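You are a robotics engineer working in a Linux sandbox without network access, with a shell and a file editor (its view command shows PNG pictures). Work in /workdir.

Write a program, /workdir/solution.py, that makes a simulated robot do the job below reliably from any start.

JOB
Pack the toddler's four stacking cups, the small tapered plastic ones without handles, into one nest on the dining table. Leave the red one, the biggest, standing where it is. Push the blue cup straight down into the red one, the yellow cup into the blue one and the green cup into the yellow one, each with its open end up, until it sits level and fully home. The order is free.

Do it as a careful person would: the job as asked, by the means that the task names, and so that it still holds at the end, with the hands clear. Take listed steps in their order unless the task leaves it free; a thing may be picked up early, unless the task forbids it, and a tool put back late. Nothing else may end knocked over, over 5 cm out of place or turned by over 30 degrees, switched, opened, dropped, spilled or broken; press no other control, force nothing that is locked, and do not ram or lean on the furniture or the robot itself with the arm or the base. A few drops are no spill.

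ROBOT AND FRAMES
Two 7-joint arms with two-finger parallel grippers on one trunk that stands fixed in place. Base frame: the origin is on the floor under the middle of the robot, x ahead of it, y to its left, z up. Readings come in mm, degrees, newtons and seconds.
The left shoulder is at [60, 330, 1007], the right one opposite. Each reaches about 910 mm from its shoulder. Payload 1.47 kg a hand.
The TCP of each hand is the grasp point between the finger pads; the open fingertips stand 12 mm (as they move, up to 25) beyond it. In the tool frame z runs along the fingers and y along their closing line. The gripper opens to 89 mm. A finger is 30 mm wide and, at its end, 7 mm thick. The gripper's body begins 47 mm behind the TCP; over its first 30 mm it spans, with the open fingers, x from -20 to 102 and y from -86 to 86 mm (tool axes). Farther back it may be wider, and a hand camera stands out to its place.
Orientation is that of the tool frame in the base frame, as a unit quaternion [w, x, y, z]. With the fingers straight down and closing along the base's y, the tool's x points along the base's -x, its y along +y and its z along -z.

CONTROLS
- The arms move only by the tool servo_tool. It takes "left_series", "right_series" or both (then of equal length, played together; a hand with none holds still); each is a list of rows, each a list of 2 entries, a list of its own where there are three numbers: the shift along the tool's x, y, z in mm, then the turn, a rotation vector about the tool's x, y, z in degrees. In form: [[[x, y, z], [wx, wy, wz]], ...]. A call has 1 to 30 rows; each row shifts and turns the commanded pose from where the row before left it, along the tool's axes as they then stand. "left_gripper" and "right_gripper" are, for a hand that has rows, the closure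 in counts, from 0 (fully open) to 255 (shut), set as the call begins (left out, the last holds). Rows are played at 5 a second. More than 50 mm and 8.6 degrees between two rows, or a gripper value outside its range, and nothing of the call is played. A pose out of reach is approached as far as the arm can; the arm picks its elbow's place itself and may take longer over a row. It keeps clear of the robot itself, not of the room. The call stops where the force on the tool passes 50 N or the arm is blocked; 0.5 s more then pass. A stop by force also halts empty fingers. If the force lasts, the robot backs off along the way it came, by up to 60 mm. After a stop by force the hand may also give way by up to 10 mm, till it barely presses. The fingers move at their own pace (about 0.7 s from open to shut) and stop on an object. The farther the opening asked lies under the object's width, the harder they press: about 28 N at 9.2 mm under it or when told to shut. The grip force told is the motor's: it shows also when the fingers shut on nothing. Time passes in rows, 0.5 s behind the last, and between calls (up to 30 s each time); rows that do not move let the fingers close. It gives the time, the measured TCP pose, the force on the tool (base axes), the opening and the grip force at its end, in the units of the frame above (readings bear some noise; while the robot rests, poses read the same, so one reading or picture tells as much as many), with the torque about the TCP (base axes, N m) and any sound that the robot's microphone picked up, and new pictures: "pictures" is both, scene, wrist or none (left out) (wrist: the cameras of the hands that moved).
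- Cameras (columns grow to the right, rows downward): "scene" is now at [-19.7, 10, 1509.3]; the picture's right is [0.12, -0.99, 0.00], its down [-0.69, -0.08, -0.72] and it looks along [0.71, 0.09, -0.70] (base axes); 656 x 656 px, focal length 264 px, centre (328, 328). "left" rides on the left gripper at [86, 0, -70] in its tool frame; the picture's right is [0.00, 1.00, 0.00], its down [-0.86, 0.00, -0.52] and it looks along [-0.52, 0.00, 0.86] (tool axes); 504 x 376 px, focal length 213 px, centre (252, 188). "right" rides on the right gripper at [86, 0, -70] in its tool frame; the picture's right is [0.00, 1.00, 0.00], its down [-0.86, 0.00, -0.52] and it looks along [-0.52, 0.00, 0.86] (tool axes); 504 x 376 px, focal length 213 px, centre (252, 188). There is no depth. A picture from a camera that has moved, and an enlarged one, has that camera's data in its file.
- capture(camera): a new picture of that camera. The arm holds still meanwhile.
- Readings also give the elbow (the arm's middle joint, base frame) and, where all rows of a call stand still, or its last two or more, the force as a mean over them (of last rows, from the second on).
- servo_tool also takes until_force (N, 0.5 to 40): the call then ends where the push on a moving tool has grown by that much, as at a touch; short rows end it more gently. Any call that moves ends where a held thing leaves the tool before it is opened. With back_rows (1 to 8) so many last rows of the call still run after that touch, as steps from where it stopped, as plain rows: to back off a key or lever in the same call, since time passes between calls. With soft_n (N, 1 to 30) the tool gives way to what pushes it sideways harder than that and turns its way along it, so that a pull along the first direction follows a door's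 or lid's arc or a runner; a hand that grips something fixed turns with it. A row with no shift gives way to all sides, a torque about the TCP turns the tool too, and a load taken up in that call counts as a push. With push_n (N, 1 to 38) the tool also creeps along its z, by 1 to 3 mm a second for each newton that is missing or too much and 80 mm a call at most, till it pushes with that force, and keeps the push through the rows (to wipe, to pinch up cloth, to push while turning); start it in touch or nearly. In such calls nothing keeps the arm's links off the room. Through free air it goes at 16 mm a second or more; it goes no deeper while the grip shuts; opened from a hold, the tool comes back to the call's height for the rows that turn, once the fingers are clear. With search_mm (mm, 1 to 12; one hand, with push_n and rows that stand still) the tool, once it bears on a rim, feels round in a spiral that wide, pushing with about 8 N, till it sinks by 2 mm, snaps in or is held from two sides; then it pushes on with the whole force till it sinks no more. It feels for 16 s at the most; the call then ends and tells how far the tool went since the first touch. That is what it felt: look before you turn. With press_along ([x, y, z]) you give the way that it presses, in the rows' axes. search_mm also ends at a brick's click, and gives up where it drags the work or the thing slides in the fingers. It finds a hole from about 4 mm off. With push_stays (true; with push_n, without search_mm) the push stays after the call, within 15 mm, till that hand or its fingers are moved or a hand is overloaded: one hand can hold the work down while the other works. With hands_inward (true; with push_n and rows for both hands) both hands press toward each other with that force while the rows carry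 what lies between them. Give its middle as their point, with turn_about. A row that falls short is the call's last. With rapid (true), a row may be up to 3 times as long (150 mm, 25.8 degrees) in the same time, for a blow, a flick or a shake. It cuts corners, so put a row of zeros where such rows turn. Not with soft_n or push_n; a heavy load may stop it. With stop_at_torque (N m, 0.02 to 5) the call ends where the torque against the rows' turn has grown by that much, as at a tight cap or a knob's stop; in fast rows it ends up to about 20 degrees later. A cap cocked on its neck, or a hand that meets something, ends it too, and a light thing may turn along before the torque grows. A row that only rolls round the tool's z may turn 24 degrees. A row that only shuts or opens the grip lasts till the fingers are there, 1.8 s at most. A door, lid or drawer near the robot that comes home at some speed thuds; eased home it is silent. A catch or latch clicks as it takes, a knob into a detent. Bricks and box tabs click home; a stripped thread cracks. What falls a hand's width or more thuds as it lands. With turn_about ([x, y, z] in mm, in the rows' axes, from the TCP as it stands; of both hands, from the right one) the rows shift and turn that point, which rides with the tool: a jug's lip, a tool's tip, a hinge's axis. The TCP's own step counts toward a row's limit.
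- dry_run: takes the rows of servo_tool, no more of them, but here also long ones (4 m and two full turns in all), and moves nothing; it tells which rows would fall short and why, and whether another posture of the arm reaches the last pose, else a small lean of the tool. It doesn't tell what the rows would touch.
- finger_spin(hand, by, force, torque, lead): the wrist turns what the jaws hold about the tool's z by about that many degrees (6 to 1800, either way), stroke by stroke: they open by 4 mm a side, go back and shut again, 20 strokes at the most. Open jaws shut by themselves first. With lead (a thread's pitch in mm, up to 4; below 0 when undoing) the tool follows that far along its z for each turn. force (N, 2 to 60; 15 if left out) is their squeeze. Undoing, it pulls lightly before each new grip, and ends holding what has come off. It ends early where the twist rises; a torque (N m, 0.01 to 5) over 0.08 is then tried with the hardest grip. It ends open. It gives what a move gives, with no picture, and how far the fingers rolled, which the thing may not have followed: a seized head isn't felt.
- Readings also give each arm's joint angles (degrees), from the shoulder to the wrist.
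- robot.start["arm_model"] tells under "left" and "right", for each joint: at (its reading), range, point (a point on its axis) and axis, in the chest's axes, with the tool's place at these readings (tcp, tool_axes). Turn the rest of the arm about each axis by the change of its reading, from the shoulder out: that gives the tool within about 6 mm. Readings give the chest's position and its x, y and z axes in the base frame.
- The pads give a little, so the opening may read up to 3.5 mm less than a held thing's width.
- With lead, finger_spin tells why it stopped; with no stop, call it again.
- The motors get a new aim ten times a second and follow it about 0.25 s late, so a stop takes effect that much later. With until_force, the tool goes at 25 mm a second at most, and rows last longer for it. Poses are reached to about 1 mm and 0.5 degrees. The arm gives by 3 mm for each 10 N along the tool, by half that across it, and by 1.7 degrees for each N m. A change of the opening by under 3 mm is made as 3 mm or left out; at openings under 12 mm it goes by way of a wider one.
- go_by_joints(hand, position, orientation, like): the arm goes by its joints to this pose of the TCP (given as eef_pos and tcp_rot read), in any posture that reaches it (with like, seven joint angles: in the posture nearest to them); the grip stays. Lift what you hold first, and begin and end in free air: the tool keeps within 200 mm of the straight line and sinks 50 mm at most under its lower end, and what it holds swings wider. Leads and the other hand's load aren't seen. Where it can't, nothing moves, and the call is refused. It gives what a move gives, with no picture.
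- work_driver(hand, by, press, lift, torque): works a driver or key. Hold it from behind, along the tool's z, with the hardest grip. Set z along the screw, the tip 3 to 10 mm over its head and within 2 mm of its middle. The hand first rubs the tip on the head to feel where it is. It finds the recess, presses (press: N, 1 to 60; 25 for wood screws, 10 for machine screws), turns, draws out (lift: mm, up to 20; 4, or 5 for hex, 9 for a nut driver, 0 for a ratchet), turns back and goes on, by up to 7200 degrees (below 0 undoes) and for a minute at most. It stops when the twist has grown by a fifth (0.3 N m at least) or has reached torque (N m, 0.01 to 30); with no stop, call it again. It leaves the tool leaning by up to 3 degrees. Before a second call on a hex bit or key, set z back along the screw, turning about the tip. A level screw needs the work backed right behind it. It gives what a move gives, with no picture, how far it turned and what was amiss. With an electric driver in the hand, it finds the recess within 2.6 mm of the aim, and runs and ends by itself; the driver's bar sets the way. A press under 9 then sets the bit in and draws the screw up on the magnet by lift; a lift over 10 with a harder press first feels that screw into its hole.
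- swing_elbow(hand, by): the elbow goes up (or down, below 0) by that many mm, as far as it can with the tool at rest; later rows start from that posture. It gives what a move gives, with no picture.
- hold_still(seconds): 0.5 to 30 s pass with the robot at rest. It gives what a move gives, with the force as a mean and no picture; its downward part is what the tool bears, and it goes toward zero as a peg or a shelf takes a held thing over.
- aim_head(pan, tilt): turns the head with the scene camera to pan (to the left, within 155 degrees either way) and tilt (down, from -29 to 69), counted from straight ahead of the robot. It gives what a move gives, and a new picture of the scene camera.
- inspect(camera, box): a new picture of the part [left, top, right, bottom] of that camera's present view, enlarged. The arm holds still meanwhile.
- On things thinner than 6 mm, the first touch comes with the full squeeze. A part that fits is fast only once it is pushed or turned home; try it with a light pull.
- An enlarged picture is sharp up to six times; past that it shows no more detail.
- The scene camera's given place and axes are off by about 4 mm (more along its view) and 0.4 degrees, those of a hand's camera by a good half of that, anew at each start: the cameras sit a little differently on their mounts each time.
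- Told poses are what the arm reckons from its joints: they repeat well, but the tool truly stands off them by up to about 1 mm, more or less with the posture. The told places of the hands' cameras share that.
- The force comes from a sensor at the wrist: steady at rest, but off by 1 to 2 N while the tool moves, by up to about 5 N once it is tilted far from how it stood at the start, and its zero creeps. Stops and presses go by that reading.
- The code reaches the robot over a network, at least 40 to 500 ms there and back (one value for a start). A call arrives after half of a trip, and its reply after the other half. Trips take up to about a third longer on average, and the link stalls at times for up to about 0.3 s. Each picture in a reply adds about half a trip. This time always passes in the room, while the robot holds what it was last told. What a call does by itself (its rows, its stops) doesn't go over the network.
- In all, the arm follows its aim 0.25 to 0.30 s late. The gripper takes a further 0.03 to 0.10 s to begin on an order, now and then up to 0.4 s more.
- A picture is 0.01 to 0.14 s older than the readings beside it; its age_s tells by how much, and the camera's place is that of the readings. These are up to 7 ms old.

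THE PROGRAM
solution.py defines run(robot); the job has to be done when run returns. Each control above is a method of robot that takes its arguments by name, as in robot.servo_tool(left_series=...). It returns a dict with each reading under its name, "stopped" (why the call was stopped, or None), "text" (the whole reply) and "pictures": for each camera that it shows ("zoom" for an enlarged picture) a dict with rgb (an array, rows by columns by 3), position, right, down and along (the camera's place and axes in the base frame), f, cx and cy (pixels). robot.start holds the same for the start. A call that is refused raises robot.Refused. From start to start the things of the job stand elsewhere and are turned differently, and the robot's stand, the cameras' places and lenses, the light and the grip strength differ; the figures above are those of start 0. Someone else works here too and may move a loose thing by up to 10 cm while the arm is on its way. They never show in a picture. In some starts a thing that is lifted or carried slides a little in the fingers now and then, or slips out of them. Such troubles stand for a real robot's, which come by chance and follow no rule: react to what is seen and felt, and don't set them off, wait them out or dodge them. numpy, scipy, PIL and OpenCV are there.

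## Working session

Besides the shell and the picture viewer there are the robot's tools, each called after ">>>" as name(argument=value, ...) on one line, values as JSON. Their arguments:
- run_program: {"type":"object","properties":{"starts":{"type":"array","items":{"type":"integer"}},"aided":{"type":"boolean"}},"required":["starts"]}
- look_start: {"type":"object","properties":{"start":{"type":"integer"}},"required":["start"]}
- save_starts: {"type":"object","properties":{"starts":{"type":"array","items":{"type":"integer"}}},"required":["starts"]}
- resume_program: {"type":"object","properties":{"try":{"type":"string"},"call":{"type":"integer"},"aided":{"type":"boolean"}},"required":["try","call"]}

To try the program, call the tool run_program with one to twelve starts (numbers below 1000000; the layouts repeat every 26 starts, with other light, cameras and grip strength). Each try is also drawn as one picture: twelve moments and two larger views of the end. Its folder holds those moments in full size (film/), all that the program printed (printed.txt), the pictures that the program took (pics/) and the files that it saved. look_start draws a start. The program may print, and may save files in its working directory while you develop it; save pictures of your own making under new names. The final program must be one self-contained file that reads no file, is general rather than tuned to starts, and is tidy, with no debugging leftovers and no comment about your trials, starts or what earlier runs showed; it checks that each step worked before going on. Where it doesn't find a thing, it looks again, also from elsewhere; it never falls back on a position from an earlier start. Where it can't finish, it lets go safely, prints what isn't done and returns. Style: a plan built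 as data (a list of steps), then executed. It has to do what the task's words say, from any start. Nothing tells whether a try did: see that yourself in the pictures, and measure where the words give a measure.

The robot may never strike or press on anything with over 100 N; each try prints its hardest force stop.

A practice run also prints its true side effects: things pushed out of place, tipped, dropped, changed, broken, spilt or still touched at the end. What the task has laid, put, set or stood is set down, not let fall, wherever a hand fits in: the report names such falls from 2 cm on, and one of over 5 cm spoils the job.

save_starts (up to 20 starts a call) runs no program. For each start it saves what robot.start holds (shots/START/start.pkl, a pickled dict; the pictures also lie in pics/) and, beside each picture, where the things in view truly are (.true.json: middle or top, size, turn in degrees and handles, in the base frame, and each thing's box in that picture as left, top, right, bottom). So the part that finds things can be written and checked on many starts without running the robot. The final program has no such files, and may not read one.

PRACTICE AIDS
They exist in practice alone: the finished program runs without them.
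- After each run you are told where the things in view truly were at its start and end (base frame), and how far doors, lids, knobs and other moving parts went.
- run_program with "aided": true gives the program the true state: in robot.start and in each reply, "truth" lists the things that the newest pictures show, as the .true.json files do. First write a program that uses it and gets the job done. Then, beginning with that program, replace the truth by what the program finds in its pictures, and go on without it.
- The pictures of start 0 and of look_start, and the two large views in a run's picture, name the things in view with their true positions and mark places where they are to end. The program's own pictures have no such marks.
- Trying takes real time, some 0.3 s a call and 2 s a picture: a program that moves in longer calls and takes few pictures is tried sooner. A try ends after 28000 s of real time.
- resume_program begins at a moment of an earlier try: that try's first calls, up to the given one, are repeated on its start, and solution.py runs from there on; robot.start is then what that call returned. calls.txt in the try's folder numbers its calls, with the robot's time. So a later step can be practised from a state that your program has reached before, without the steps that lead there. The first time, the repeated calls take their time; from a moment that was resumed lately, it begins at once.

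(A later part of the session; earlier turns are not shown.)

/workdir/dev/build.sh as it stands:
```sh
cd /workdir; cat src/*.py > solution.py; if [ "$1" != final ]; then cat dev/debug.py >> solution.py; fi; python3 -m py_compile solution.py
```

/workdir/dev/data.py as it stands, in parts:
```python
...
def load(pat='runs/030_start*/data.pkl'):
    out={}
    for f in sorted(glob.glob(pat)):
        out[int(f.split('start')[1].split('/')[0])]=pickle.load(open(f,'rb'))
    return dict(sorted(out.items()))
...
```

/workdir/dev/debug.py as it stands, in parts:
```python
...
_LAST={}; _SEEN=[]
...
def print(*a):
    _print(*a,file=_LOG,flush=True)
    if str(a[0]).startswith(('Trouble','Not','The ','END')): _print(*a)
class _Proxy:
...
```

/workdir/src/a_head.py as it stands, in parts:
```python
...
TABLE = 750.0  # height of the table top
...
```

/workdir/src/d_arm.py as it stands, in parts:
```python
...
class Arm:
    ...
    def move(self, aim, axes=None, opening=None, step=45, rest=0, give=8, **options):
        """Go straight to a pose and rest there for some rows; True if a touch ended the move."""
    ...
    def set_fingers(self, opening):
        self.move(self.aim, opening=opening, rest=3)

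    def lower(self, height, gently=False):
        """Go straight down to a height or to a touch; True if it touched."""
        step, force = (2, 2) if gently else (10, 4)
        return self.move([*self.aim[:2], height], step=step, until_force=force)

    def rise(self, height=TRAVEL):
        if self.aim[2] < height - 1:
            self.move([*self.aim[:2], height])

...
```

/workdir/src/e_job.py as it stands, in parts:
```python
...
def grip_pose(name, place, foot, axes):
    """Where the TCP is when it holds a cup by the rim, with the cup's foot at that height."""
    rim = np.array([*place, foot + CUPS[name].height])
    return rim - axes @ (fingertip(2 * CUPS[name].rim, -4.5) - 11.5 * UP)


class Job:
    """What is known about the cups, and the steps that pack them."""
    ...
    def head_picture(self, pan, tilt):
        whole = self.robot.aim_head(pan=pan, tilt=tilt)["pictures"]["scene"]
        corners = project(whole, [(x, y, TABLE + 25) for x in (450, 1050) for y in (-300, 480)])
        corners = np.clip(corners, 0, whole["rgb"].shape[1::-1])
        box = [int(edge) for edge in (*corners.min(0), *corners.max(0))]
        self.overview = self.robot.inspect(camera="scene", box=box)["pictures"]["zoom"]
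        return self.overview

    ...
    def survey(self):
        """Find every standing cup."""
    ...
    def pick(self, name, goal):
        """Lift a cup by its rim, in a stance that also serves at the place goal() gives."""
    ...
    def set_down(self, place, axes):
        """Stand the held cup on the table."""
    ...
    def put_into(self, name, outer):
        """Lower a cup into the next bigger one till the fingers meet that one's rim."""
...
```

```bash
cd /workdir && cat > dev/lg.sh <<'EOF'
#!/bin/sh
# lg.sh run from to : compact log
python3 - "$@" <<'PY'
import sys,re
run,a,b=sys.argv[1],int(sys.argv[2]),int(sys.argv[3])
n=0;last=None;out=[]
for l in open(f'/workdir/runs/{run}/log.txt'):
    l=l.rstrip()
    m=re.match(r'(\d+) ',l)
    if m: n=int(m.group(1))
    if not a<=n<=b: continue
    if 'TRUE' in l:
        items=re.findall(r'\w\[[^\]]*\]y-?\d+(?:T[\d.]+)?',l)
        ch=[i for i in items if last is None or i not in last]; last=items
        if ch: out[-1]+='  | '+' '.join(ch).replace(', ',',')
    elif m: out.append(l.replace('servo ','').replace(', ',',')[:135])
    else: out[-1]+='  '+l.strip().replace("'",'')
print('\n'.join(out))
PY
EOF
chmod +x dev/lg.sh; dev/lg.sh 034_start1 20 36;  dev/lg.sh 034_start1 72 96
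```

```text
20 put_into.pick.rise r t36.6 [635.8,254.9,879.9] F[0.2,0.0,0.6] w69.9 g28.1  | b[746,-134,775]y8 r[783,71,778]y-10 y[636,255,850]y-102 g[601,-36,769]y112
21 put_into.carry r t41.0 [702.5,-147.5,879.6] F[0.2,-0.1,0.0] w69.9 g27.9  | y[703,-147,850]y-131  see [blue] [ 745.5 -135. ] 0.67
22 put_into.carry r t42.1 [746.7,-135.2,879.3] F[0.2,0.2,0.2] w69.9 g27.3  | y[747,-135,849]y-131
23 put_into.lower r t44.7 [746.3,-134.8,828.0] F[0.0,-0.3,0.0] w69.9 g27.8  | y[746,-135,798]y-131
24 put_into.lower r t46.2 [747.1,-134.9,823.3] F[0.0,-0.5,0.6] w69.9 g27.9 TOUCH  | b[746,-135,775]y8 y[747,-135,793]y-131
25 put_into.let_go r t47.8 [747.1,-134.8,823.3] F[-0.2,-0.4,0.5] w78.5 g0.0  | y[746,-135,779]y-135
26 put_into.rise r t48.8 [746.3,-135.0,855.9] F[-0.3,-0.4,0.5] w78.8 g0.1
27 push_home.feel.approach r t50.6 [745.4,-134.5,854.7] F[0.2,-0.1,0.0] w88.9 g0.0  see [blue, yellow] [ 746. -135.] 1.0
28 push_home.feel r t52.7 [745.4,-134.9,854.7] F[0.0,-0.2,0.5] w0.0 g22.2
29 push_home.feel.lower r t55.7 [745.3,-135.3,795.6] F[0.2,-0.2,0.5] w0.0 g22.9
30 push_home.feel.lower r t57.6 [745.1,-135.0,786.4] F[0.0,0.0,0.2] w0.0 g22.6 TOUCH  | y[746,-135,778]y-137  seat yellow 7.0
31 push_home.press r t58.8 [745.0,-135.0,788.5] F[0.1,0.2,0.2] w0.0 g22.9
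32 push_home.press r t64.9 [744.5,-135.4,785.9] F[-0.7,-0.3,2.4] w0.0 g22.4 TOUCH  | b[747,-135,775]y8 y[747,-135,778]y-137
33 push_home.press r t65.7 [744.7,-135.1,788.7] F[0.3,-0.1,0.1] w0.0 g22.3
34 push_home.rise r t66.9 [744.6,-134.8,854.4] F[0.4,-0.1,0.3] w0.0 g22.8
35 push_home.feel.approach r t68.7 [745.9,-134.7,854.1] F[0.3,-0.2,0.2] w88.9 g0.0  see [blue, yellow] [ 746.4 -135.7] 1.0
36 push_home.feel r t70.8 [745.8,-135.8,853.7] F[0.3,-0.1,0.3] w0.0 g21.0
72 gauge.feel.lower l t139.2 [789.1,66.9,829.2] F[0.1,-0.2,-0.1] w75.9 g0.2  | b[747,-135,775]y8 r[783,71,778]y-10 y[747,-135,778]y-137 g[747,-135,780]y98
73 gauge.feel.lower l t140.7 [789.2,66.6,826.3] F[0.0,0.1,0.3] w75.9 g0.0 TOUCH
74 gauge.rise l t142.3 [789.3,66.7,859.1] F[0.0,-0.2,-0.2] w75.9 g0.0
75 put_into.pick.approach.rise l t143.9 [789.4,66.9,880.2] F[0.1,-0.1,-0.2] w75.9 g0.0
76 put_into.pick.approach l t145.9 [746.0,-135.0,879.4] F[0.2,-0.3,0.0] w88.9 g0.0  see [blue, yellow, green] [ 747.1 -134.9] 1.0
77 put_into.pick.approach l t147.3 [746.6,-134.0,854.9] F[0.1,-0.2,-0.3] w88.9 g0.1  see [blue, yellow, green] [ 747. -135.] 1.0
78 put_into.pick l t148.5 [747.5,-135.5,834.3] F[0.0,0.0,-0.7] w88.9 g0.1
79 put_into.pick.lower l t150.3 [747.6,-135.9,804.7] F[0.1,-0.3,-0.4] w88.9 g0.1
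80 put_into.pick.set_fingers l t151.9 [747.6,-135.9,804.8] F[0.2,-0.6,0.3] w81.6 g28.2  | b[747,-136,775]y8 y[747,-136,778]y-137
81 put_into.pick.rise l t152.9 [747.9,-135.3,879.3] F[0.1,-0.6,-1.5] w81.6 g28.2  | b[748,-135,849]y8 y[748,-135,852]y-137 g[748,-135,854]y98
82 put_into.carry l t155.7 [740.3,86.7,880.0] F[0.2,-0.3,-1.0] w81.6 g28.1  | b[740,87,850]y22 y[740,87,853]y-123 g[740,87,855]y113  see [red] [782.5  71. ] 0.56
83 put_into.carry l t156.8 [784.3,70.6,879.8] F[-0.2,-0.4,-1.3] w81.6 g27.8  | b[784,71,849]y22 y[784,71,853]y-123 g[784,71,854]y113
84 put_into.lower l t159.4 [784.2,71.3,831.8] F[0.1,-0.2,-1.3] w81.6 g27.9  | b[784,71,801]y22 y[784,71,805]y-123 g[784,71,806]y113
85 put_into.lower l t161.0 [784.5,70.5,826.7] F[-0.2,0.0,0.2] w81.6 g28.5 TOUCH  | b[784,71,796]y22 r[784,70,778]y-10 y[784,71,800]y-123 g[784,71,801]y113
86 put_into.let_go l t162.6 [784.4,70.8,827.4] F[-0.1,-0.3,-0.3] w88.9 g0.0  | b[784,71,783]y24 r[784,71,778]y-11 y[784,71,786]y-121 g[784,71,788]y114
87 put_into.rise l t164.2 [784.3,70.6,860.5] F[0.1,-0.3,-0.4] w88.9 g0.0
88 push_home.feel.approach l t166.6 [781.9,71.0,860.7] F[0.0,-0.2,-0.5] w88.9 g0.1  see [red, blue, yellow, green] [783.4  70.6] 0.85
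89 push_home.feel l t168.2 [791.1,68.4,860.6] F[-0.1,-0.1,-0.3] w66.0 g0.1
90 push_home.feel.lower l t169.6 [791.0,68.2,841.4] F[0.0,-0.2,-0.1] w66.0 g0.1
91 push_home.feel.lower l t171.7 [790.9,68.0,831.4] F[0.2,0.1,0.8] w66.0 g0.6 TOUCH  seat blue 8.5
92 push_home.press l t172.9 [790.7,67.9,833.4] F[-0.1,-0.1,-0.2] w66.0 g0.1
93 push_home.press l t179.8 [788.3,68.8,831.1] F[-1.2,0.1,2.9] w61.9 g5.2 TOUCH  | b[782,72,783]y24 r[782,72,778]y-11 y[782,72,785]y-121 g[782,72,787]y114
94 push_home.press l t180.8 [790.7,67.9,832.4] F[0.2,0.0,-0.3] w66.8 g0.1  | b[783,71,783]y24 r[783,71,778]y-11 y[783,71,785]y-121 g[783,71,787]y114
95 push_home.rise l t181.8 [790.5,68.6,858.7] F[-0.1,-0.1,0.2] w66.8 g0.0
96 push_home.feel.approach l t183.0 [782.8,71.1,858.2] F[0.2,-0.2,-0.2] w88.9 g0.1  see [red, blue, yellow, green] [783.1  71.5] 0.88
```

```bash
cd /workdir && cat > solution.py <<'EOF'
def run(robot):
    robot.hold_still(seconds=2)
EOF
```

```text
(no output)
```

>>> resume_program(try="034_start1", call=26, aided=true)

```text
start 1: the program ran to its end; ended at 51 s after 1 calls; force stops 0; side effects: none; picture: runs/035_start1/film.png
truly, at the start (base frame, mm): stacking cup middle [703.0, -46.0, 775.0], turned 7.0 degrees; stacking cup middle [783.0, 71.0, 778.0], turned -10.0 degrees; stacking cup middle [635.0, 255.0, 772.0], turned -102.0 degrees; stacking cup middle [601.0, -36.0, 769.0], turned 112.0 degrees
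truly, at the end (base frame, mm): stacking cup middle [746.0, -135.0, 775.0], turned 8.0 degrees; stacking cup middle [783.0, 71.0, 778.0], turned -10.0 degrees; stacking cup middle [746.0, -135.0, 779.0], turned -135.0 degrees; stacking cup middle [601.0, -36.0, 769.0], turned 112.0 degrees; mug middle [912.0, -154.0, 798.0], turned -50.0 degrees; empty seltzer can middle [1050.0, -200.0, 811.0], turned -90.0 degrees; salt shaker middle [1050.0, 100.0, 794.0], turned -90.0 degrees
truly, parts that move: lunch box lid turns from 0 (shut) to 130 (open) degrees: -0 at the start, -0 to -0 on the way, -0 at the end
```

>>> resume_program(try="034_start1", call=87, aided=true)

```text
start 1: the program ran to its end; ended at 167 s after 1 calls; force stops 0; side effects: none; picture: runs/036_start1/film.png
truly, at the start (base frame, mm): stacking cup middle [703.0, -46.0, 775.0], turned 7.0 degrees; stacking cup middle [783.0, 71.0, 778.0], turned -10.0 degrees; stacking cup middle [635.0, 255.0, 772.0], turned -102.0 degrees; stacking cup middle [601.0, -36.0, 769.0], turned 112.0 degrees
truly, at the end (base frame, mm): stacking cup middle [784.0, 71.0, 783.0], turned 24.0 degrees; stacking cup middle [784.0, 71.0, 778.0], turned -11.0 degrees; stacking cup middle [784.0, 71.0, 786.0], turned -121.0 degrees; stacking cup middle [784.0, 71.0, 788.0], turned 114.0 degrees; mug middle [912.0, -154.0, 798.0], turned -50.0 degrees; salt shaker middle [1050.0, 100.0, 794.0], turned -90.0 degrees; pepper mill middle [1150.0, 70.0, 840.0], turned -90.0 degrees; lunch box lid middle [1080.0, 298.0, 804.0], turned to -0.0 degrees (shut 0.0, open 130.0); empty seltzer can middle [1050.0, -200.0, 811.0], turned -90.0 degrees
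truly, parts that move: lunch box lid turns from 0 (shut) to 130 (open) degrees: -0 at the start, -0 to -0 on the way, -0 at the end
```

```bash
cd /workdir && cat > dev/s2.py <<'EOF'
def run(robot):
    r=_Proxy(robot); job=Job(r)
    arm=job.arms['right']
    arm.move([746,-135,850],opening=28,rest=3)
    arm.lower(800+25-20)
    arm.set_fingers(52)
    try:
        for i in range(6): arm.move(arm.aim+[0,0,4],rest=1)
    except Trouble as e: print(e)
    r.hold_still(seconds=1)
EOF
sh dev/build.sh; cat dev/s2.py >> solution.py
```

```text
(no output)
```

>>> resume_program(try="034_start1", call=26, aided=true)

```text
start 1: the program ran to its end; ended at 62 s after 10 calls; force stops 0; side effects: toycup is still touched; picture: runs/037_start1/film.png
truly, at the start (base frame, mm): stacking cup middle [703.0, -46.0, 775.0], turned 7.0 degrees; stacking cup middle [783.0, 71.0, 778.0], turned -10.0 degrees; stacking cup middle [635.0, 255.0, 772.0], turned -102.0 degrees; stacking cup middle [601.0, -36.0, 769.0], turned 112.0 degrees
truly, at the end (base frame, mm): stacking cup middle [748.0, -134.0, 775.0], turned 9.0 degrees; stacking cup middle [783.0, 71.0, 778.0], turned -10.0 degrees; stacking cup middle [748.0, -134.0, 802.0], turned -136.0 degrees; stacking cup middle [601.0, -36.0, 769.0], turned 112.0 degrees; mug middle [912.0, -154.0, 798.0], turned -50.0 degrees; empty seltzer can middle [1050.0, -200.0, 811.0], turned -90.0 degrees; salt shaker middle [1050.0, 100.0, 794.0], turned -90.0 degrees
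```

>>> resume_program(try="034_start1", call=34, aided=true)

```text
start 1: the program ran to its end; ended at 80 s after 10 calls; force stops 0; side effects: toycup is still touched; picture: runs/038_start1/film.png
truly, at the start (base frame, mm): stacking cup middle [703.0, -46.0, 775.0], turned 7.0 degrees; stacking cup middle [783.0, 71.0, 778.0], turned -10.0 degrees; stacking cup middle [635.0, 255.0, 772.0], turned -102.0 degrees; stacking cup middle [601.0, -36.0, 769.0], turned 112.0 degrees
truly, at the end (base frame, mm): stacking cup middle [746.0, -134.0, 775.0], turned 8.0 degrees; stacking cup middle [783.0, 71.0, 778.0], turned -10.0 degrees; stacking cup middle [747.0, -135.0, 805.0], turned -137.0 degrees; stacking cup middle [601.0, -36.0, 769.0], turned 112.0 degrees; mug middle [912.0, -154.0, 798.0], turned -50.0 degrees; salt shaker middle [1050.0, 100.0, 794.0], turned -90.0 degrees
```

```bash
cd /workdir && dev/lg.sh 037_start1 0 20;  dev/lg.sh 038_start1 0 20
```

```text
1  r t50.2 [746.2,-134.3,848.9] F[0.1,-0.3,0.3] w28.1 g0.1  | b[746,-135,775]y8 r[783,71,778]y-10 y[746,-135,779]y-135 g[601,-36,769]y112
2 lower r t52.6 [746.4,-133.4,814.5] F[-0.4,-0.5,1.0] w28.1 g0.1 TOUCH  | b[748,-134,775]y9 y[748,-134,778]y-136
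3 set_fingers r t54.5 [746.7,-134.6,815.1] F[0.2,-0.7,1.5] w52.5 g0.0
4  r t55.5 [746.2,-134.9,818.4] F[0.2,-0.5,0.0] w52.5 g0.0  | y[748,-134,781]y-136T1
5  r t56.5 [746.1,-134.9,822.4] F[0.2,-0.2,0.0] w52.5 g0.0  | y[748,-134,786]y-136T1
6  r t57.5 [746.1,-135.1,826.9] F[0.3,-0.3,-0.2] w52.5 g0.1  | y[748,-134,790]y-136T1
7  r t58.5 [746.3,-134.7,830.7] F[0.1,-0.2,0.0] w52.5 g0.2  | y[748,-134,794]y-136T1
8  r t59.5 [746.2,-134.7,834.3] F[0.1,-0.1,0.0] w52.5 g0.0  | y[748,-134,798]y-136T1
9  r t60.5 [746.1,-134.6,838.4] F[-0.1,-0.2,-0.3] w52.5 g0.1  | y[748,-134,802]y-136T1
10 hold_
1  r t68.3 [746.7,-135.0,849.5] F[0.3,-0.1,0.5] w28.1 g0.1  | b[747,-135,775]y8 r[783,71,778]y-10 y[747,-135,778]y-137 g[601,-36,769]y112
2 lower r t70.8 [746.4,-134.9,803.8] F[0.2,0.0,0.2] w28.1 g0.1
3 set_fingers r t72.7 [746.6,-134.9,804.1] F[0.4,-0.1,-0.2] w52.0 g0.0  | b[746,-134,775]y8 y[746,-135,781]y-137T1
4  r t73.8 [746.4,-135.2,808.3] F[0.3,0.1,0.0] w52.0 g0.0  | y[746,-135,785]y-137T1
5  r t74.8 [746.4,-135.1,812.3] F[-0.1,0.0,0.2] w52.0 g0.0  | y[746,-135,789]y-137T1
6  r t75.8 [746.1,-135.4,816.5] F[0.0,-0.2,0.0] w52.0 g0.1  | y[746,-135,793]y-137T1
7  r t76.8 [747.2,-135.0,819.9] F[0.1,0.2,0.0] w52.0 g0.2  | y[747,-134,797]y-137T1
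8  r t77.8 [747.0,-135.1,823.9] F[0.2,-0.1,0.0] w52.0 g0.0  | y[747,-135,801]y-137T1
9  r t78.8 [746.8,-135.2,828.2] F[0.3,0.2,-0.2] w52.0 g0.1  | y[747,-135,805]y-137T1
10 hold_
```

```bash
cd /workdir && cat > solution.py <<'EOF'
def run(robot):
    robot.hold_still(seconds=2)
EOF
dev/lg.sh 034_start0 20 44 | cut -c1-200 | grep -v "see\b" | cut -c1-190
```

```text
21 put_into.pick l t51.3 [884.5,172.3,830.0] F[0.4,0.0,-0.7] w86.0 g0.1
22 put_into.pick.lower l t53.5 [885.0,172.5,800.6] F[0.2,-0.2,-0.6] w86.0 g0.0
23 put_into.pick.set_fingers l t55.7 [885.0,172.7,800.8] F[0.3,0.2,-0.1] w67.2 g24.9  | y[886,172,772]y149
24 put_into.pick.rise l t57.4 [884.5,172.3,878.3] F[0.0,0.2,-0.9] w67.2 g25.3  | y[886,172,849]y149
26 put_into.carry l t63.4 [637.4,-88.1,880.0] F[-0.4,0.0,-0.3] w67.2 g25.4  | y[638,-89,851]y124
27 put_into.lower l t66.4 [637.3,-89.4,829.0] F[-0.2,-0.1,-0.7] w67.2 g25.1  | y[638,-90,800]y124
28 put_into.lower l t68.4 [637.7,-88.8,823.6] F[-0.4,-0.3,0.0] w67.2 g24.9 TOUCH  | y[639,-90,795]y124
29 put_into.let_go l t70.3 [637.4,-88.7,824.1] F[-0.2,0.1,-0.5] w78.9 g0.1  | y[638,-89,778]y117
30 put_into.rise l t71.7 [637.4,-88.8,855.5] F[-0.3,-0.6,-0.8] w78.9 g0.2
31 approach.use.park.rise l t73.0 [637.6,-88.7,880.2] F[-0.1,-0.2,-0.5] w78.9 g0.0
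32 feel.approach.use.park l t76.2 [483.2,180.4,979.3] F[0.0,-0.3,-0.6] w78.9 g0.1
33 go_by feel.approach.use.park l t80.4 [330.0,449.8,1080.3] F[0.2,0.1,-0.5] w78.9 g0.0 J[-30.0,-52.0,-1.0,144.7,9.9,69.9,-32.9]
36 push_home.feel r t89.8 [638.1,-91.1,855.0] F[0.2,0.1,-0.7] w0.0 g22.6
37 push_home.feel.lower r t93.2 [637.7,-90.7,794.1] F[0.2,0.2,-0.2] w0.0 g22.9
38 push_home.feel.lower r t95.6 [638.0,-90.6,784.5] F[0.1,0.2,-0.2] w0.0 g22.0 TOUCH  seat yellow 6.7
39 push_home.press r t97.1 [637.8,-90.7,786.4] F[0.2,-0.1,-1.0] w0.0 g23.0
40 push_home.press r t102.7 [638.0,-90.5,784.8] F[-0.6,-0.2,1.0] w0.0 g22.1 TOUCH
41 push_home.press r t103.8 [637.7,-91.7,787.7] F[0.3,0.3,-0.4] w0.0 g22.1
42 push_home.rise r t105.4 [637.7,-91.4,854.0] F[0.2,-0.2,-0.4] w0.0 g22.0
44 push_home.feel r t110.1 [637.4,-89.9,853.9] F[0.3,0.0,-0.5] w0.0 g22.9
```

>>> resume_program(try="032_start2", call=26)

```text
start 2: the program ran to its end; ended at 53 s after 1 calls; force stops 0; side effects: toycup is still touched; picture: runs/039_start2/film.png
truly, at the start (base frame, mm): stacking cup middle [652.0, -106.0, 775.0], turned 171.0 degrees; stacking cup middle [820.0, -30.0, 778.0], turned -87.0 degrees; stacking cup middle [874.0, 214.0, 772.0], turned 144.0 degrees; stacking cup middle [620.0, 100.0, 769.0], turned 158.0 degrees
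truly, at the end (base frame, mm): stacking cup middle [629.0, -23.0, 775.0], turned 172.0 degrees; stacking cup middle [820.0, -30.0, 778.0], turned -87.0 degrees; stacking cup middle [631.0, -21.0, 849.0], turned 125.0 degrees; stacking cup middle [620.0, 100.0, 769.0], turned 158.0 degrees; mug middle [962.0, -204.0, 798.0], turned -50.0 degrees
truly, parts that move: lunch box lid turns from 0 (shut) to 130 (open) degrees: -0 at the start, -0 to -0 on the way, -0 at the end
```

>>> resume_program(try="032_start2", call=27)

```text
start 2: the program ran to its end; ended at 56 s after 1 calls; force stops 0; side effects: toycup is still touched; picture: runs/040_start2/film.png
truly, at the start (base frame, mm): stacking cup middle [652.0, -106.0, 775.0], turned 171.0 degrees; stacking cup middle [820.0, -30.0, 778.0], turned -87.0 degrees; stacking cup middle [874.0, 214.0, 772.0], turned 144.0 degrees; stacking cup middle [620.0, 100.0, 769.0], turned 158.0 degrees
truly, at the end (base frame, mm): stacking cup middle [629.0, -23.0, 775.0], turned 172.0 degrees; stacking cup middle [820.0, -30.0, 778.0], turned -87.0 degrees; stacking cup middle [875.0, 215.0, 851.0], turned 125.0 degrees; stacking cup middle [620.0, 100.0, 769.0], turned 158.0 degrees; lunch box lid middle [1130.0, 248.0, 804.0], turned to -0.0 degrees (shut 0.0, open 130.0); lunch box middle [1130.0, 250.0, 775.0], turned 0.0 degrees; salt shaker middle [1100.0, 50.0, 794.0], turned -90.0 degrees; pepper mill middle [1200.0, 20.0, 840.0], turned -90.0 degrees; mug middle [962.0, -204.0, 798.0], turned -50.0 degrees
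truly, parts that move: lunch box lid turns from 0 (shut) to 130 (open) degrees: -0 at the start, -0 to -0 on the way, -0 at the end
```

```bash
cd /workdir && ls runs | grep -E "^0(09|10|11)" ; cat runs/010*/calls.txt | cut -c1-160 | tail -5; tail -n 25 runs/010*/printed.txt | cut -c1-260; tail -n 40 runs/010*/solution.py
```

```text
009_start0
010_start9
011_start0
284 386.6 s servo_tool
285 387.5 s servo_tool
286 389.0 s servo_tool
287 390.4 s servo_tool
288 390.6 s capture
left t 270.7 aim [553.7 -23.2 888.9] at [553.9, -22.8, 889.2] F [0.1, 0.7, -0.6] T [-0.13, -0.02, -0.02] w 59.9 gf 27.5 J [24.9, 24.0, 12.0, 101.8, -6.8, 44.8, 4.4] stop None
left t 272.4 aim [573.  159.3 899.9] at [573.2, 158.9, 900.5] F [0.0, -0.6, 0.6] T [0.07, 0.0, 0.0] w 58.5 gf 22.2 J [13.0, 11.2, 5.6, 117.6, -1.5, 41.4, 0.9] stop None
left t 273.9 aim [573.  159.3 849.9] at [573.1, 159.0, 849.9] F [0.0, 0.1, 0.0] T [-0.04, -0.01, -0.01] w 58.5 gf 16.7 J [13.3, 16.1, 5.2, 120.3, -2.6, 33.8, 1.8] stop None
left t 276.1 aim [573.  159.3 819.9] at [573.9, 158.7, 832.5] F [0.0, 0.2, 0.8] T [-0.04, 0.0, -0.02] w 58.5 gf 17.1 J [13.5, 18.1, 5.1, 120.8, -3.0, 31.4, 2.1] stop stopped in row 8 (left hand): the force on the tool changed by as much as was asked; the comma
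     ["stopped in row 8 (left hand): the force on the tool changed by as much as was asked; the commanded pose now lies on the row's line, as far along as the tool got"]
left t 277.8 aim [573.9 158.7 833.5] at [573.6, 158.7, 833.5] F [-0.1, 0.2, 0.2] T [-0.05, -0.02, -0.01] w 68.1 gf 0.0 J [13.5, 17.9, 5.1, 120.8, -3.0, 31.5, 2.1] stop None
left t 278.9 aim [573.9 158.7 902.5] at [573.3, 159.7, 903.3] F [-0.5, 0.7, 0.4] T [-0.11, -0.08, -0.02] w 68.1 gf 0.1 J [12.9, 10.9, 5.7, 117.5, -1.7, 41.7, 1.1] stop None
left t 280.8 aim [571.  160.  876.8] at [570.2, 160.6, 876.7] F [-0.2, 0.2, 0.0] T [-0.04, -0.04, 0.01] w 20.4 gf 0.1 J [13.2, 18.2, 5.6, 109.2, -2.0, 52.4, 1.3] stop None
green rel 43.0 mod 20.5 h 6.0 [571.0, 160.0, 792.0] [771.0, 813.0] tilt 3 outer [571.0, 161.0, 787.0] -130.0
green rel 48.0 mod 3.0 h 7.0 [572.0, 162.0, 791.0] [772.0, 811.0] tilt 2 outer [572.0, 162.0, 787.0] -130.0
green rel 51.0 mod 6.0 h 7.0 [572.0, 163.0, 791.0] [772.0, 810.0] tilt 0 outer [572.0, 163.0, 787.0] -130.0
green rel 56.0 mod 11.0 h 5.0 [572.0, 163.0, 788.0] [770.0, 807.0] tilt 0 outer [572.0, 163.0, 787.0] -131.0
green rel 55.0 mod 10.0 h 4.0 [572.0, 163.0, 788.0] [769.0, 807.0] tilt 0 outer [572.0, 163.0, 787.0] -131.0
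green rel 55.0 mod 10.0 h 4.0 [571.0, 164.0, 788.0] [769.0, 807.0] tilt 0 outer [571.0, 164.0, 786.0] -131.0
green rel 55.0 mod 10.0 h 4.0 [571.0, 165.0, 788.0] [769.0, 807.0] tilt 0 outer [571.0, 165.0, 787.0] -132.0
green rel 54.0 mod 9.0 h 4.0 [571.0, 166.0, 788.0] [769.0, 807.0] tilt 0 outer [571.0, 166.0, 787.0] -132.0
green rel 55.0 mod 10.0 h 4.0 [571.0, 167.0, 788.0] [769.0, 807.0] tilt 0 outer [571.0, 167.0, 787.0] -133.0
green rel 55.0 mod 10.0 h 4.0 [570.0, 168.0, 788.0] [769.0, 807.0] tilt 0 outer [570.0, 168.0, 787.0] -134.0
green rel 55.0 mod 10.0 h 4.0 [569.0, 169.0, 788.0] [769.0, 807.0] tilt 0 outer [569.0, 169.0, 787.0] -135.0
green rel 55.0 mod 10.0 h 4.0 [569.0, 169.0, 788.0] [769.0, 807.0] tilt 0 outer [569.0, 169.0, 787.0] -135.0
green rel 55.0 mod 10.0 h 4.0 [569.0, 169.0, 788.0] [769.0, 807.0] tilt 0 outer [569.0, 169.0, 787.0] -135.0
green rel 55.0 mod 10.0 h 4.0 [569.0, 169.0, 788.0] [769.0, 807.0] tilt 0 outer [569.0, 169.0, 787.0] -135.0
green rel 55.0 mod 10.0 h 4.0 [569.0, 169.0, 788.0] [769.0, 807.0] tilt 0 outer [569.0, 169.0, 787.0] -136.0
green rel 55.0 mod 10.0 h 4.0 [568.0, 169.0, 788.0] [769.0, 807.0] tilt 0 outer [568.0, 169.0, 787.0] -136.0
left t 390.4 aim [568.  169.  922.8] at [566.9, 170.4, 921.3] F [-0.7, 0.1, -0.4] T [-0.01, -0.1, 0.0] w 20.4 gf 0.1 J [11.9, 14.0, 6.0, 107.3, -1.5, 58.6, 0.2] stop None
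        T.update(truth(b.last)); c[:2]=T[k]['centre'][:2]; p=c-R@off
    b.move(h,p+[0,0,30],R,grip=0)
    b.move(h,p,R,step=10,until_force=6)
    b.move(h,p,R,grip=counts(D[k]-9),hold=4)
    b.move(h,p+[0,0,90],R)
    R=lean(head_to(h,r),tilt); p=r-R@off
    b.move(h,p+[0,0,80],R)
    b.move(h,p+[0,0,30],R,step=15)
    b.move(h,p+[0,0,0],R,step=3,until_force=3)
    p,_=b.pose(h)
    b.move(h,p+[0,0,1],R,grip=counts(D[k]+6),hold=4)
    b.move(h,p+[0,0,70],R)
def scan(robot,b,h,k,o,n=16,da=3):
    w=D[k]-17
    T=truth(robot.capture(camera=h))
    c=np.array(T[k]['centre']); c[2]=T[k]['foot_top_z'][1]
    hd=head_to(h,c); R=lean(hd,0)
    b.move(h,c+[0,0,tipd(40)+40],R,grip=counts(w-25))
    show=b.show; b.show=lambda *a:None
    for i in range(n):
        print(k,'rel',(T[k]['yaw']-T[o]['yaw'])%360,'mod',(T[k]['yaw']-T[o]['yaw'])%22.5,'h',T[k]['foot_top_z'][0]-T[o]['foot_top_z'][0],T[k]['centre'],T[k]['foot_top_z'],'tilt',T[k]['tilt'],'outer',T[o]['centre'],T[o]['yaw'])
        c=np.array(T[k]['centre']); c[2]=T[k]['foot_top_z'][1]
        p=c+[0,0,tipd(40)-18]
        b.move(h,p,R,step=20)
        b.move(h,p,R,grip=counts(w),hold=2)
        q=p+[0,0,max(3,T[o]['foot_top_z'][0]+14-T[k]['foot_top_z'][0])]
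        R2=lean(hd+np.radians(da),0)
        b.move(h,q,R,step=4)
        b.move(h,q,R2)
        b.move(h,q,R2,grip=counts(w-25),hold=2,pictures='wrist')
        T=truth(b.last)
    b.show=show
    b.move(h,q+[0,0,100],R)
def run(robot):
    b=B(robot); h='left'
    T=truth(robot.start)
    for k,o in (('blue','red'),('yellow','blue'),('green','yellow')):
        nest(robot,b,h,T,k,o)
        scan(robot,b,h,k,o)
        T.update(truth(robot.capture(camera=h)))
```

```bash
cd /workdir && cat > dev/s3.py <<'EOF'
def run(robot):
    r=_Proxy(robot); job=Job(r)
    job.survey()
    k={(783,71):1,(784,-85):0,(820,-30):2}.get(tuple(int(v) for t in _LAST['truth'] if t['name']=='stacking cup' and max(t['size'])>90 for v in t['centre'][:2]),5)
    _print('case',k)
    if k==1:
        job.put_into('yellow','blue')
    elif k==0:
        job.pick('green',lambda:job.places['green'])
        job.arm.set_fingers(85)
        r.hold_still(seconds=2)
    elif k==2:
        job.pick('green',lambda:job.places['green'])
        job.set_down(job.places['green'],job.arm.axes)
    else:
        job.put_into('yellow','blue')
        job.put_into('green','yellow')
        job.put_into('blue','red')
    job.arm.rise()
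    job.head_picture(5,45)
EOF
sh dev/build.sh; cat dev/s3.py >> solution.py
```

```text
(no output)
```

>>> run_program(starts=[0,1,2,5], aided=true)

```text
start 0: the program ran to its end; ended at 31 s after 14 calls; force stops 0; side effects: toycup was not pressed home; picture: runs/041_start0/film.png
truly, at the start (base frame, mm): stacking cup middle [603.0, -15.0, 775.0], turned -28.0 degrees; stacking cup middle [784.0, -85.0, 778.0], turned -2.0 degrees; stacking cup middle [886.0, 173.0, 772.0], turned 150.0 degrees; stacking cup middle [734.0, 30.0, 769.0], turned -2.0 degrees
truly, at the end (base frame, mm): stacking cup middle [603.0, -15.0, 775.0], turned -28.0 degrees; stacking cup middle [784.0, -85.0, 778.0], turned -2.0 degrees; stacking cup middle [886.0, 173.0, 772.0], turned 150.0 degrees; stacking cup middle [743.0, 29.0, 769.0], turned -1.0 degrees; mug middle [962.0, -204.0, 798.0], turned -50.0 degrees
case 0

start 1: the program ran to its end; ended at 34 s after 20 calls; force stops 0; side effects: none; picture: runs/041_start1/film.png
truly, at the start (base frame, mm): stacking cup middle [703.0, -46.0, 775.0], turned 7.0 degrees; stacking cup middle [783.0, 71.0, 778.0], turned -10.0 degrees; stacking cup middle [635.0, 255.0, 772.0], turned -102.0 degrees; stacking cup middle [601.0, -36.0, 769.0], turned 112.0 degrees
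truly, at the end (base frame, mm): stacking cup middle [703.0, -46.0, 775.0], turned 8.0 degrees; stacking cup middle [783.0, 71.0, 778.0], turned -10.0 degrees; stacking cup middle [703.0, -46.0, 778.0], turned -117.0 degrees; stacking cup middle [601.0, -36.0, 769.0], turned 112.0 degrees; mug middle [912.0, -154.0, 798.0], turned -50.0 degrees; empty seltzer can middle [1050.0, -200.0, 811.0], turned -90.0 degrees; salt shaker middle [1050.0, 100.0, 794.0], turned -90.0 degrees
truly, parts that move: lunch box lid turns from 0 (shut) to 130 (open) degrees: -0 at the start, -0 to -0 on the way, -0 at the end
case 1

start 2: the program ran to its end; ended at 31 s after 18 calls; force stops 0; side effects: none; picture: runs/041_start2/film.png
truly, at the start (base frame, mm): stacking cup middle [652.0, -106.0, 775.0], turned 171.0 degrees; stacking cup middle [820.0, -30.0, 778.0], turned -87.0 degrees; stacking cup middle [874.0, 214.0, 772.0], turned 144.0 degrees; stacking cup middle [620.0, 100.0, 769.0], turned 158.0 degrees
truly, at the end (base frame, mm): stacking cup middle [652.0, -106.0, 775.0], turned 171.0 degrees; stacking cup middle [820.0, -30.0, 778.0], turned -87.0 degrees; stacking cup middle [874.0, 214.0, 772.0], turned 144.0 degrees; stacking cup middle [621.0, 100.0, 769.0], turned 159.0 degrees
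case 2

start 5: the program ran to its end; ended at 84 s after 45 calls; force stops 0; side effects: none; picture: runs/041_start5/film.png
truly, at the start (base frame, mm): stacking cup middle [640.0, -27.0, 775.0], turned -142.0 degrees; stacking cup middle [805.0, 95.0, 778.0], turned 140.0 degrees; stacking cup middle [590.0, 356.0, 772.0], turned -114.0 degrees; stacking cup middle [652.0, 202.0, 769.0], turned 103.0 degrees
truly, at the end (base frame, mm): stacking cup middle [805.0, 96.0, 788.0], turned -128.0 degrees; stacking cup middle [805.0, 95.0, 778.0], turned 140.0 degrees; stacking cup middle [805.0, 96.0, 795.0], turned -130.0 degrees; stacking cup middle [805.0, 96.0, 796.0], turned 84.0 degrees; salt shaker middle [1050.0, 50.0, 794.0], turned -90.0 degrees; mug middle [912.0, -204.0, 798.0], turned -50.0 degrees; lunch box lid middle [1080.0, 248.0, 804.0], turned to -0.0 degrees (shut 0.0, open 130.0); lunch box middle [1080.0, 250.0, 775.0], turned 0.0 degrees; pepper mill middle [1150.0, 20.0, 840.0], turned -90.0 degrees; empty seltzer can middle [1050.0, -250.0, 811.0], turned -90.0 degrees
truly, parts that move: lunch box lid turns from 0 (shut) to 130 (open) degrees: -0 at the start, -0 to -0 on the way, -0 at the end
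case 5
```

```bash
cd /workdir && ls shots | tr '\n' ' '; python3 - <<'EOF'
import pickle,glob
m={}
for f in glob.glob('/workdir/shots/*/start.pkl'):
    s=pickle.load(open(f,'rb')); m[round(s['left_eef_pos'][0])]=m.get(round(s['left_eef_pos'][0]),[])+[int(f.split('/')[-2])]
    
M={}
for f in glob.glob('/workdir/shots/*/start.pkl'):
    s=pickle.load(open(f,'rb')); M[int(f.split('/')[-2])]=s['left_eef_pos']
open('/workdir/dev/which.py','w').write('_M='+repr(M)+'''
def which(robot):
    return min(_M,key=lambda k:np.linalg.norm(np.array(_M[k])-robot.start['left_eef_pos']))
''')
print(sorted(M.items())[:14])
EOF
cat > dev/s3.py <<'EOF'
def run(robot):
    r=_Proxy(robot); job=Job(r)
    job.survey()
    k=which(robot)
    h={0:75,1:18,2:22,4:27,5:35,6:50}[k]
    _print('case',k,h)
    job.pick('green',lambda:job.places['green'])
    arm=job.arm
    arm.move(grip_pose('green',job.places['green'],TABLE+h,arm.axes),step=10,rest=2)
    arm.set_fingers(80); job.held=None
    r.hold_still(seconds=2)
    if k==0:
        arm.rise()
        job.pick('green',lambda:job.places['green'])
        job.set_down(job.places['green'],job.arm.axes)
    job.arm.rise()
EOF
sh dev/build.sh; cat dev/which.py dev/s3.py >> solution.py
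```

```text
0 1 10 11 12 2 3 4 5 6 7 8 9 [(0, [362.7, 147.6, 1089.1]), (1, [432.7, 249.9, 1107.1]), (2, [444.0, 259.7, 1035.7]), (3, [407.0, 220.3, 1063.4]), (4, [394.5, 241.9, 1045.8]), (5, [427.6, 320.1, 1052.9]), (6, [422.7, 187.7, 1076.8]), (7, [393.0, 244.7, 1114.0]), (8, [357.5, 159.9, 1121.5]), (9, [409.8, 215.5, 1047.2]), (10, [422.4, 189.0, 1060.0]), (11, [378.4, 266.6, 1118.2]), (12, [413.6, 207.0, 1044.1])]
```

>>> run_program(starts=[0,1,2,4,5,6], aided=true)

```text
start 0: the program ran to its end; ended at 54 s after 26 calls; force stops 0; side effects: none; picture: runs/042_start0/film.png
truly, at the start (base frame, mm): stacking cup middle [603.0, -15.0, 775.0], turned -28.0 degrees; stacking cup middle [784.0, -85.0, 778.0], turned -2.0 degrees; stacking cup middle [886.0, 173.0, 772.0], turned 150.0 degrees; stacking cup middle [734.0, 30.0, 769.0], turned -2.0 degrees
truly, at the end (base frame, mm): stacking cup middle [603.0, -15.0, 775.0], turned -28.0 degrees; stacking cup middle [784.0, -85.0, 778.0], turned -2.0 degrees; stacking cup middle [886.0, 173.0, 772.0], turned 150.0 degrees; stacking cup middle [744.0, 27.0, 769.0], turned -8.0 degrees; mug middle [962.0, -204.0, 798.0], turned -50.0 degrees; salt shaker middle [1100.0, 50.0, 794.0], turned -90.0 degrees
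truly, parts that move: lunch box lid turns from 0 (shut) to 130 (open) degrees: -0 at the start, -0 to -0 on the way, -0 at the end
case 0 75

start 1: the program ran to its end; ended at 27 s after 14 calls; force stops 0; side effects: none; picture: runs/042_start1/film.png
truly, at the start (base frame, mm): stacking cup middle [703.0, -46.0, 775.0], turned 7.0 degrees; stacking cup middle [783.0, 71.0, 778.0], turned -10.0 degrees; stacking cup middle [635.0, 255.0, 772.0], turned -102.0 degrees; stacking cup middle [601.0, -36.0, 769.0], turned 112.0 degrees
truly, at the end (base frame, mm): stacking cup middle [703.0, -46.0, 775.0], turned 7.0 degrees; stacking cup middle [783.0, 71.0, 778.0], turned -10.0 degrees; stacking cup middle [635.0, 255.0, 772.0], turned -102.0 degrees; stacking cup middle [599.0, -38.0, 769.0], turned 113.0 degrees; mug middle [912.0, -154.0, 798.0], turned -50.0 degrees
case 1 18

start 2: the program ran to its end; ended at 27 s after 14 calls; force stops 0; side effects: toycup was not pressed home; picture: runs/042_start2/film.png
truly, at the start (base frame, mm): stacking cup middle [652.0, -106.0, 775.0], turned 171.0 degrees; stacking cup middle [820.0, -30.0, 778.0], turned -87.0 degrees; stacking cup middle [874.0, 214.0, 772.0], turned 144.0 degrees; stacking cup middle [620.0, 100.0, 769.0], turned 158.0 degrees
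truly, at the end (base frame, mm): stacking cup middle [652.0, -106.0, 775.0], turned 171.0 degrees; stacking cup middle [820.0, -30.0, 778.0], turned -87.0 degrees; stacking cup middle [874.0, 214.0, 772.0], turned 144.0 degrees; stacking cup middle [622.0, 101.0, 769.0], turned 159.0 degrees
case 2 22

start 4: the program ran to its end; ended at 27 s after 14 calls; force stops 0; side effects: none; picture: runs/042_start4/film.png
truly, at the start (base frame, mm): stacking cup middle [597.0, 41.0, 775.0], turned 14.0 degrees; stacking cup middle [841.0, -2.0, 778.0], turned -111.0 degrees; stacking cup middle [648.0, 195.0, 772.0], turned 76.0 degrees; stacking cup middle [543.0, 187.0, 769.0], turned -78.0 degrees
truly, at the end (base frame, mm): stacking cup middle [597.0, 41.0, 775.0], turned 14.0 degrees; stacking cup middle [841.0, -2.0, 778.0], turned -111.0 degrees; stacking cup middle [648.0, 195.0, 772.0], turned 76.0 degrees; stacking cup middle [543.0, 185.0, 769.0], turned -83.0 degrees
case 4 27

start 5: the program ran to its end; ended at 30 s after 14 calls; force stops 0; side effects: none; picture: runs/042_start5/film.png
truly, at the start (base frame, mm): stacking cup middle [640.0, -27.0, 775.0], turned -142.0 degrees; stacking cup middle [805.0, 95.0, 778.0], turned 140.0 degrees; stacking cup middle [590.0, 356.0, 772.0], turned -114.0 degrees; stacking cup middle [652.0, 202.0, 769.0], turned 103.0 degrees
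truly, at the end (base frame, mm): stacking cup middle [640.0, -27.0, 775.0], turned -142.0 degrees; stacking cup middle [805.0, 95.0, 778.0], turned 140.0 degrees; stacking cup middle [590.0, 356.0, 772.0], turned -114.0 degrees; stacking cup middle [657.0, 202.0, 769.0], turned 93.0 degrees; salt shaker middle [1050.0, 50.0, 794.0], turned -90.0 degrees; lunch box lid middle [1080.0, 248.0, 804.0], turned to -0.0 degrees (shut 0.0, open 130.0); lunch box middle [1080.0, 250.0, 775.0], turned 0.0 degrees
truly, parts that move: lunch box lid turns from 0 (shut) to 130 (open) degrees: -0 at the start, -0 to -0 on the way, -0 at the end
case 5 35

start 6: the program ran to its end; ended at 30 s after 14 calls; force stops 0; side effects: none; picture: runs/042_start6/film.png
truly, at the start (base frame, mm): stacking cup middle [586.0, -60.0, 775.0], turned 18.0 degrees; stacking cup middle [812.0, 10.0, 778.0], turned -79.0 degrees; stacking cup middle [730.0, 144.0, 772.0], turned 111.0 degrees; stacking cup middle [744.0, -121.0, 769.0], turned -137.0 degrees
truly, at the end (base frame, mm): stacking cup middle [586.0, -60.0, 775.0], turned 18.0 degrees; stacking cup middle [812.0, 10.0, 778.0], turned -79.0 degrees; stacking cup middle [730.0, 144.0, 772.0], turned 111.0 degrees; stacking cup middle [789.0, -122.0, 769.0], turned -143.0 degrees; mug middle [912.0, -204.0, 798.0], turned -50.0 degrees; empty seltzer can middle [1050.0, -250.0, 811.0], turned -90.0 degrees; salt shaker middle [1050.0, 50.0, 794.0], turned -90.0 degrees; pepper mill middle [1150.0, 20.0, 840.0], turned -90.0 degrees
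case 6 50
```

```bash
cd /workdir && for r in 041_start0 042_start2 042_start4 042_start5 042_start6 042_start1; do echo $r; dev/lg.sh $r 9 14 | cut -c1-150; done
```

```text
041_start0
9 pick.set_fingers l t21.6 [736.3,28.9,798.1] F[-0.3,-0.5,0.5] w57.1 g24.9  | b[603,-15,775]y-28 r[784,-85,778]y-2 y[886,173,772]y150 g[734,30,769]y-2
10 pick.rise l t23.1 [736.2,29.0,880.0] F[0.1,0.2,-0.1] w57.1 g24.2  | g[734,30,851]y-2
11 set_fingers l t25.2 [736.6,29.1,880.4] F[-0.1,0.0,-0.2] w84.8 g0.0  | g[743,29,769]y-1
12 hold_
13 aim_h head_picture
14 inspe head_picture
042_start2
9 pick.set_fingers l t18.0 [622.5,98.7,797.9] F[-0.3,-0.2,0.8] w61.6 g27.6  | b[652,-106,775]y171 r[820,-30,778]y-87 y[874,214,772]y144 g[620,100,769]
10 pick.rise l t19.1 [622.1,98.9,879.9] F[-0.1,0.2,-0.2] w61.6 g27.4  | g[620,100,851]y159
11  l t21.5 [622.7,98.0,819.3] F[0.1,0.3,-0.2] w61.6 g27.9  | g[620,100,790]y159
12 set_fingers l t23.2 [622.8,98.0,819.5] F[0.0,0.3,-0.1] w80.4 g0.0  | g[622,101,769]y159
13 hold_
14 rise l t27.1 [622.8,99.3,880.2] F[0.0,-0.1,0.2] w80.4 g0.0
042_start4
9 pick.set_fingers l t18.2 [545.1,184.5,798.2] F[0.6,-0.1,0.8] w59.2 g27.9  | b[597,41,775]y14 r[841,-2,778]y-111 y[648,195,772]y76 g[542,185,769]y-79
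10 pick.rise l t19.4 [545.1,184.8,880.1] F[0.3,0.4,-0.5] w59.2 g28.0  | g[542,185,851]y-79
11  l t21.7 [545.1,184.3,824.7] F[0.0,0.3,-0.1] w59.2 g28.4  | g[542,185,795]y-79
12 set_fingers l t23.5 [545.0,184.3,824.7] F[0.1,0.6,-0.2] w80.8 g0.0  | g[543,185,769]y-83
13 hold_
14 rise l t27.3 [545.0,184.6,880.5] F[0.2,0.5,-0.1] w80.8 g0.0
042_start5
9 pick.set_fingers l t20.2 [654.4,201.3,797.6] F[-0.1,-0.2,0.4] w58.0 g27.1  | b[640,-27,775]y-142 r[805,95,778]y140 y[590,356,772]y-114 g[652,202,769
10 pick.rise l t21.6 [654.7,200.8,879.6] F[-0.1,0.1,-0.1] w58.0 g27.1  | g[652,201,851]y103
11  l t23.7 [654.5,201.2,832.2] F[-0.3,0.1,-0.1] w58.0 g27.3  | g[652,201,803]y103
12 set_fingers l t25.6 [654.6,201.2,832.4] F[-0.3,0.1,0.1] w80.5 g0.2  | g[657,202,769]y93
13 hold_
14 rise l t29.5 [654.7,202.0,879.5] F[-0.2,0.1,-0.3] w80.5 g0.0
042_start6
9 pick.set_fingers r t20.1 [746.0,-119.0,798.5] F[0.2,0.4,0.3] w58.1 g23.7  | b[586,-60,775]y18 r[812,10,778]y-79 y[730,144,772]y111 g[744,-121,769]y-
10 pick.rise r t21.4 [745.7,-119.4,880.6] F[-0.2,0.3,-0.4] w58.1 g23.7  | g[743,-121,851]y-138
11  r t23.4 [745.7,-119.2,848.0] F[0.6,0.0,-0.1] w58.1 g23.4  | g[743,-121,818]y-138
12 set_fingers r t25.5 [745.7,-119.2,848.1] F[0.5,0.1,0.1] w80.9 g0.2  | g[789,-122,769]y-143
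13 hold_
14 rise r t30.1 [746.1,-118.8,879.1] F[0.2,0.5,-0.1] w80.9 g0.0
042_start1
9 pick.set_fingers l t17.8 [603.4,-37.8,797.8] F[0.0,0.1,1.0] w60.3 g27.8  | b[703,-46,775]y7 r[783,71,778]y-10 y[635,255,772]y-102 g[601,-36,769]y112
10 pick.rise l t19.0 [602.6,-37.3,881.0] F[0.0,0.0,-0.4] w60.3 g27.8  | g[601,-36,852]y112
11  l t21.4 [602.7,-37.5,815.2] F[-0.1,0.0,-0.2] w60.3 g28.2  | g[601,-36,786]y112
12 set_fingers l t23.2 [602.7,-37.6,815.2] F[-0.1,0.0,-0.1] w80.1 g0.1  | g[599,-38,769]y113
13 hold_
14 rise l t26.8 [602.8,-37.7,879.8] F[0.0,0.5,-0.5] w80.1 g0.0
```

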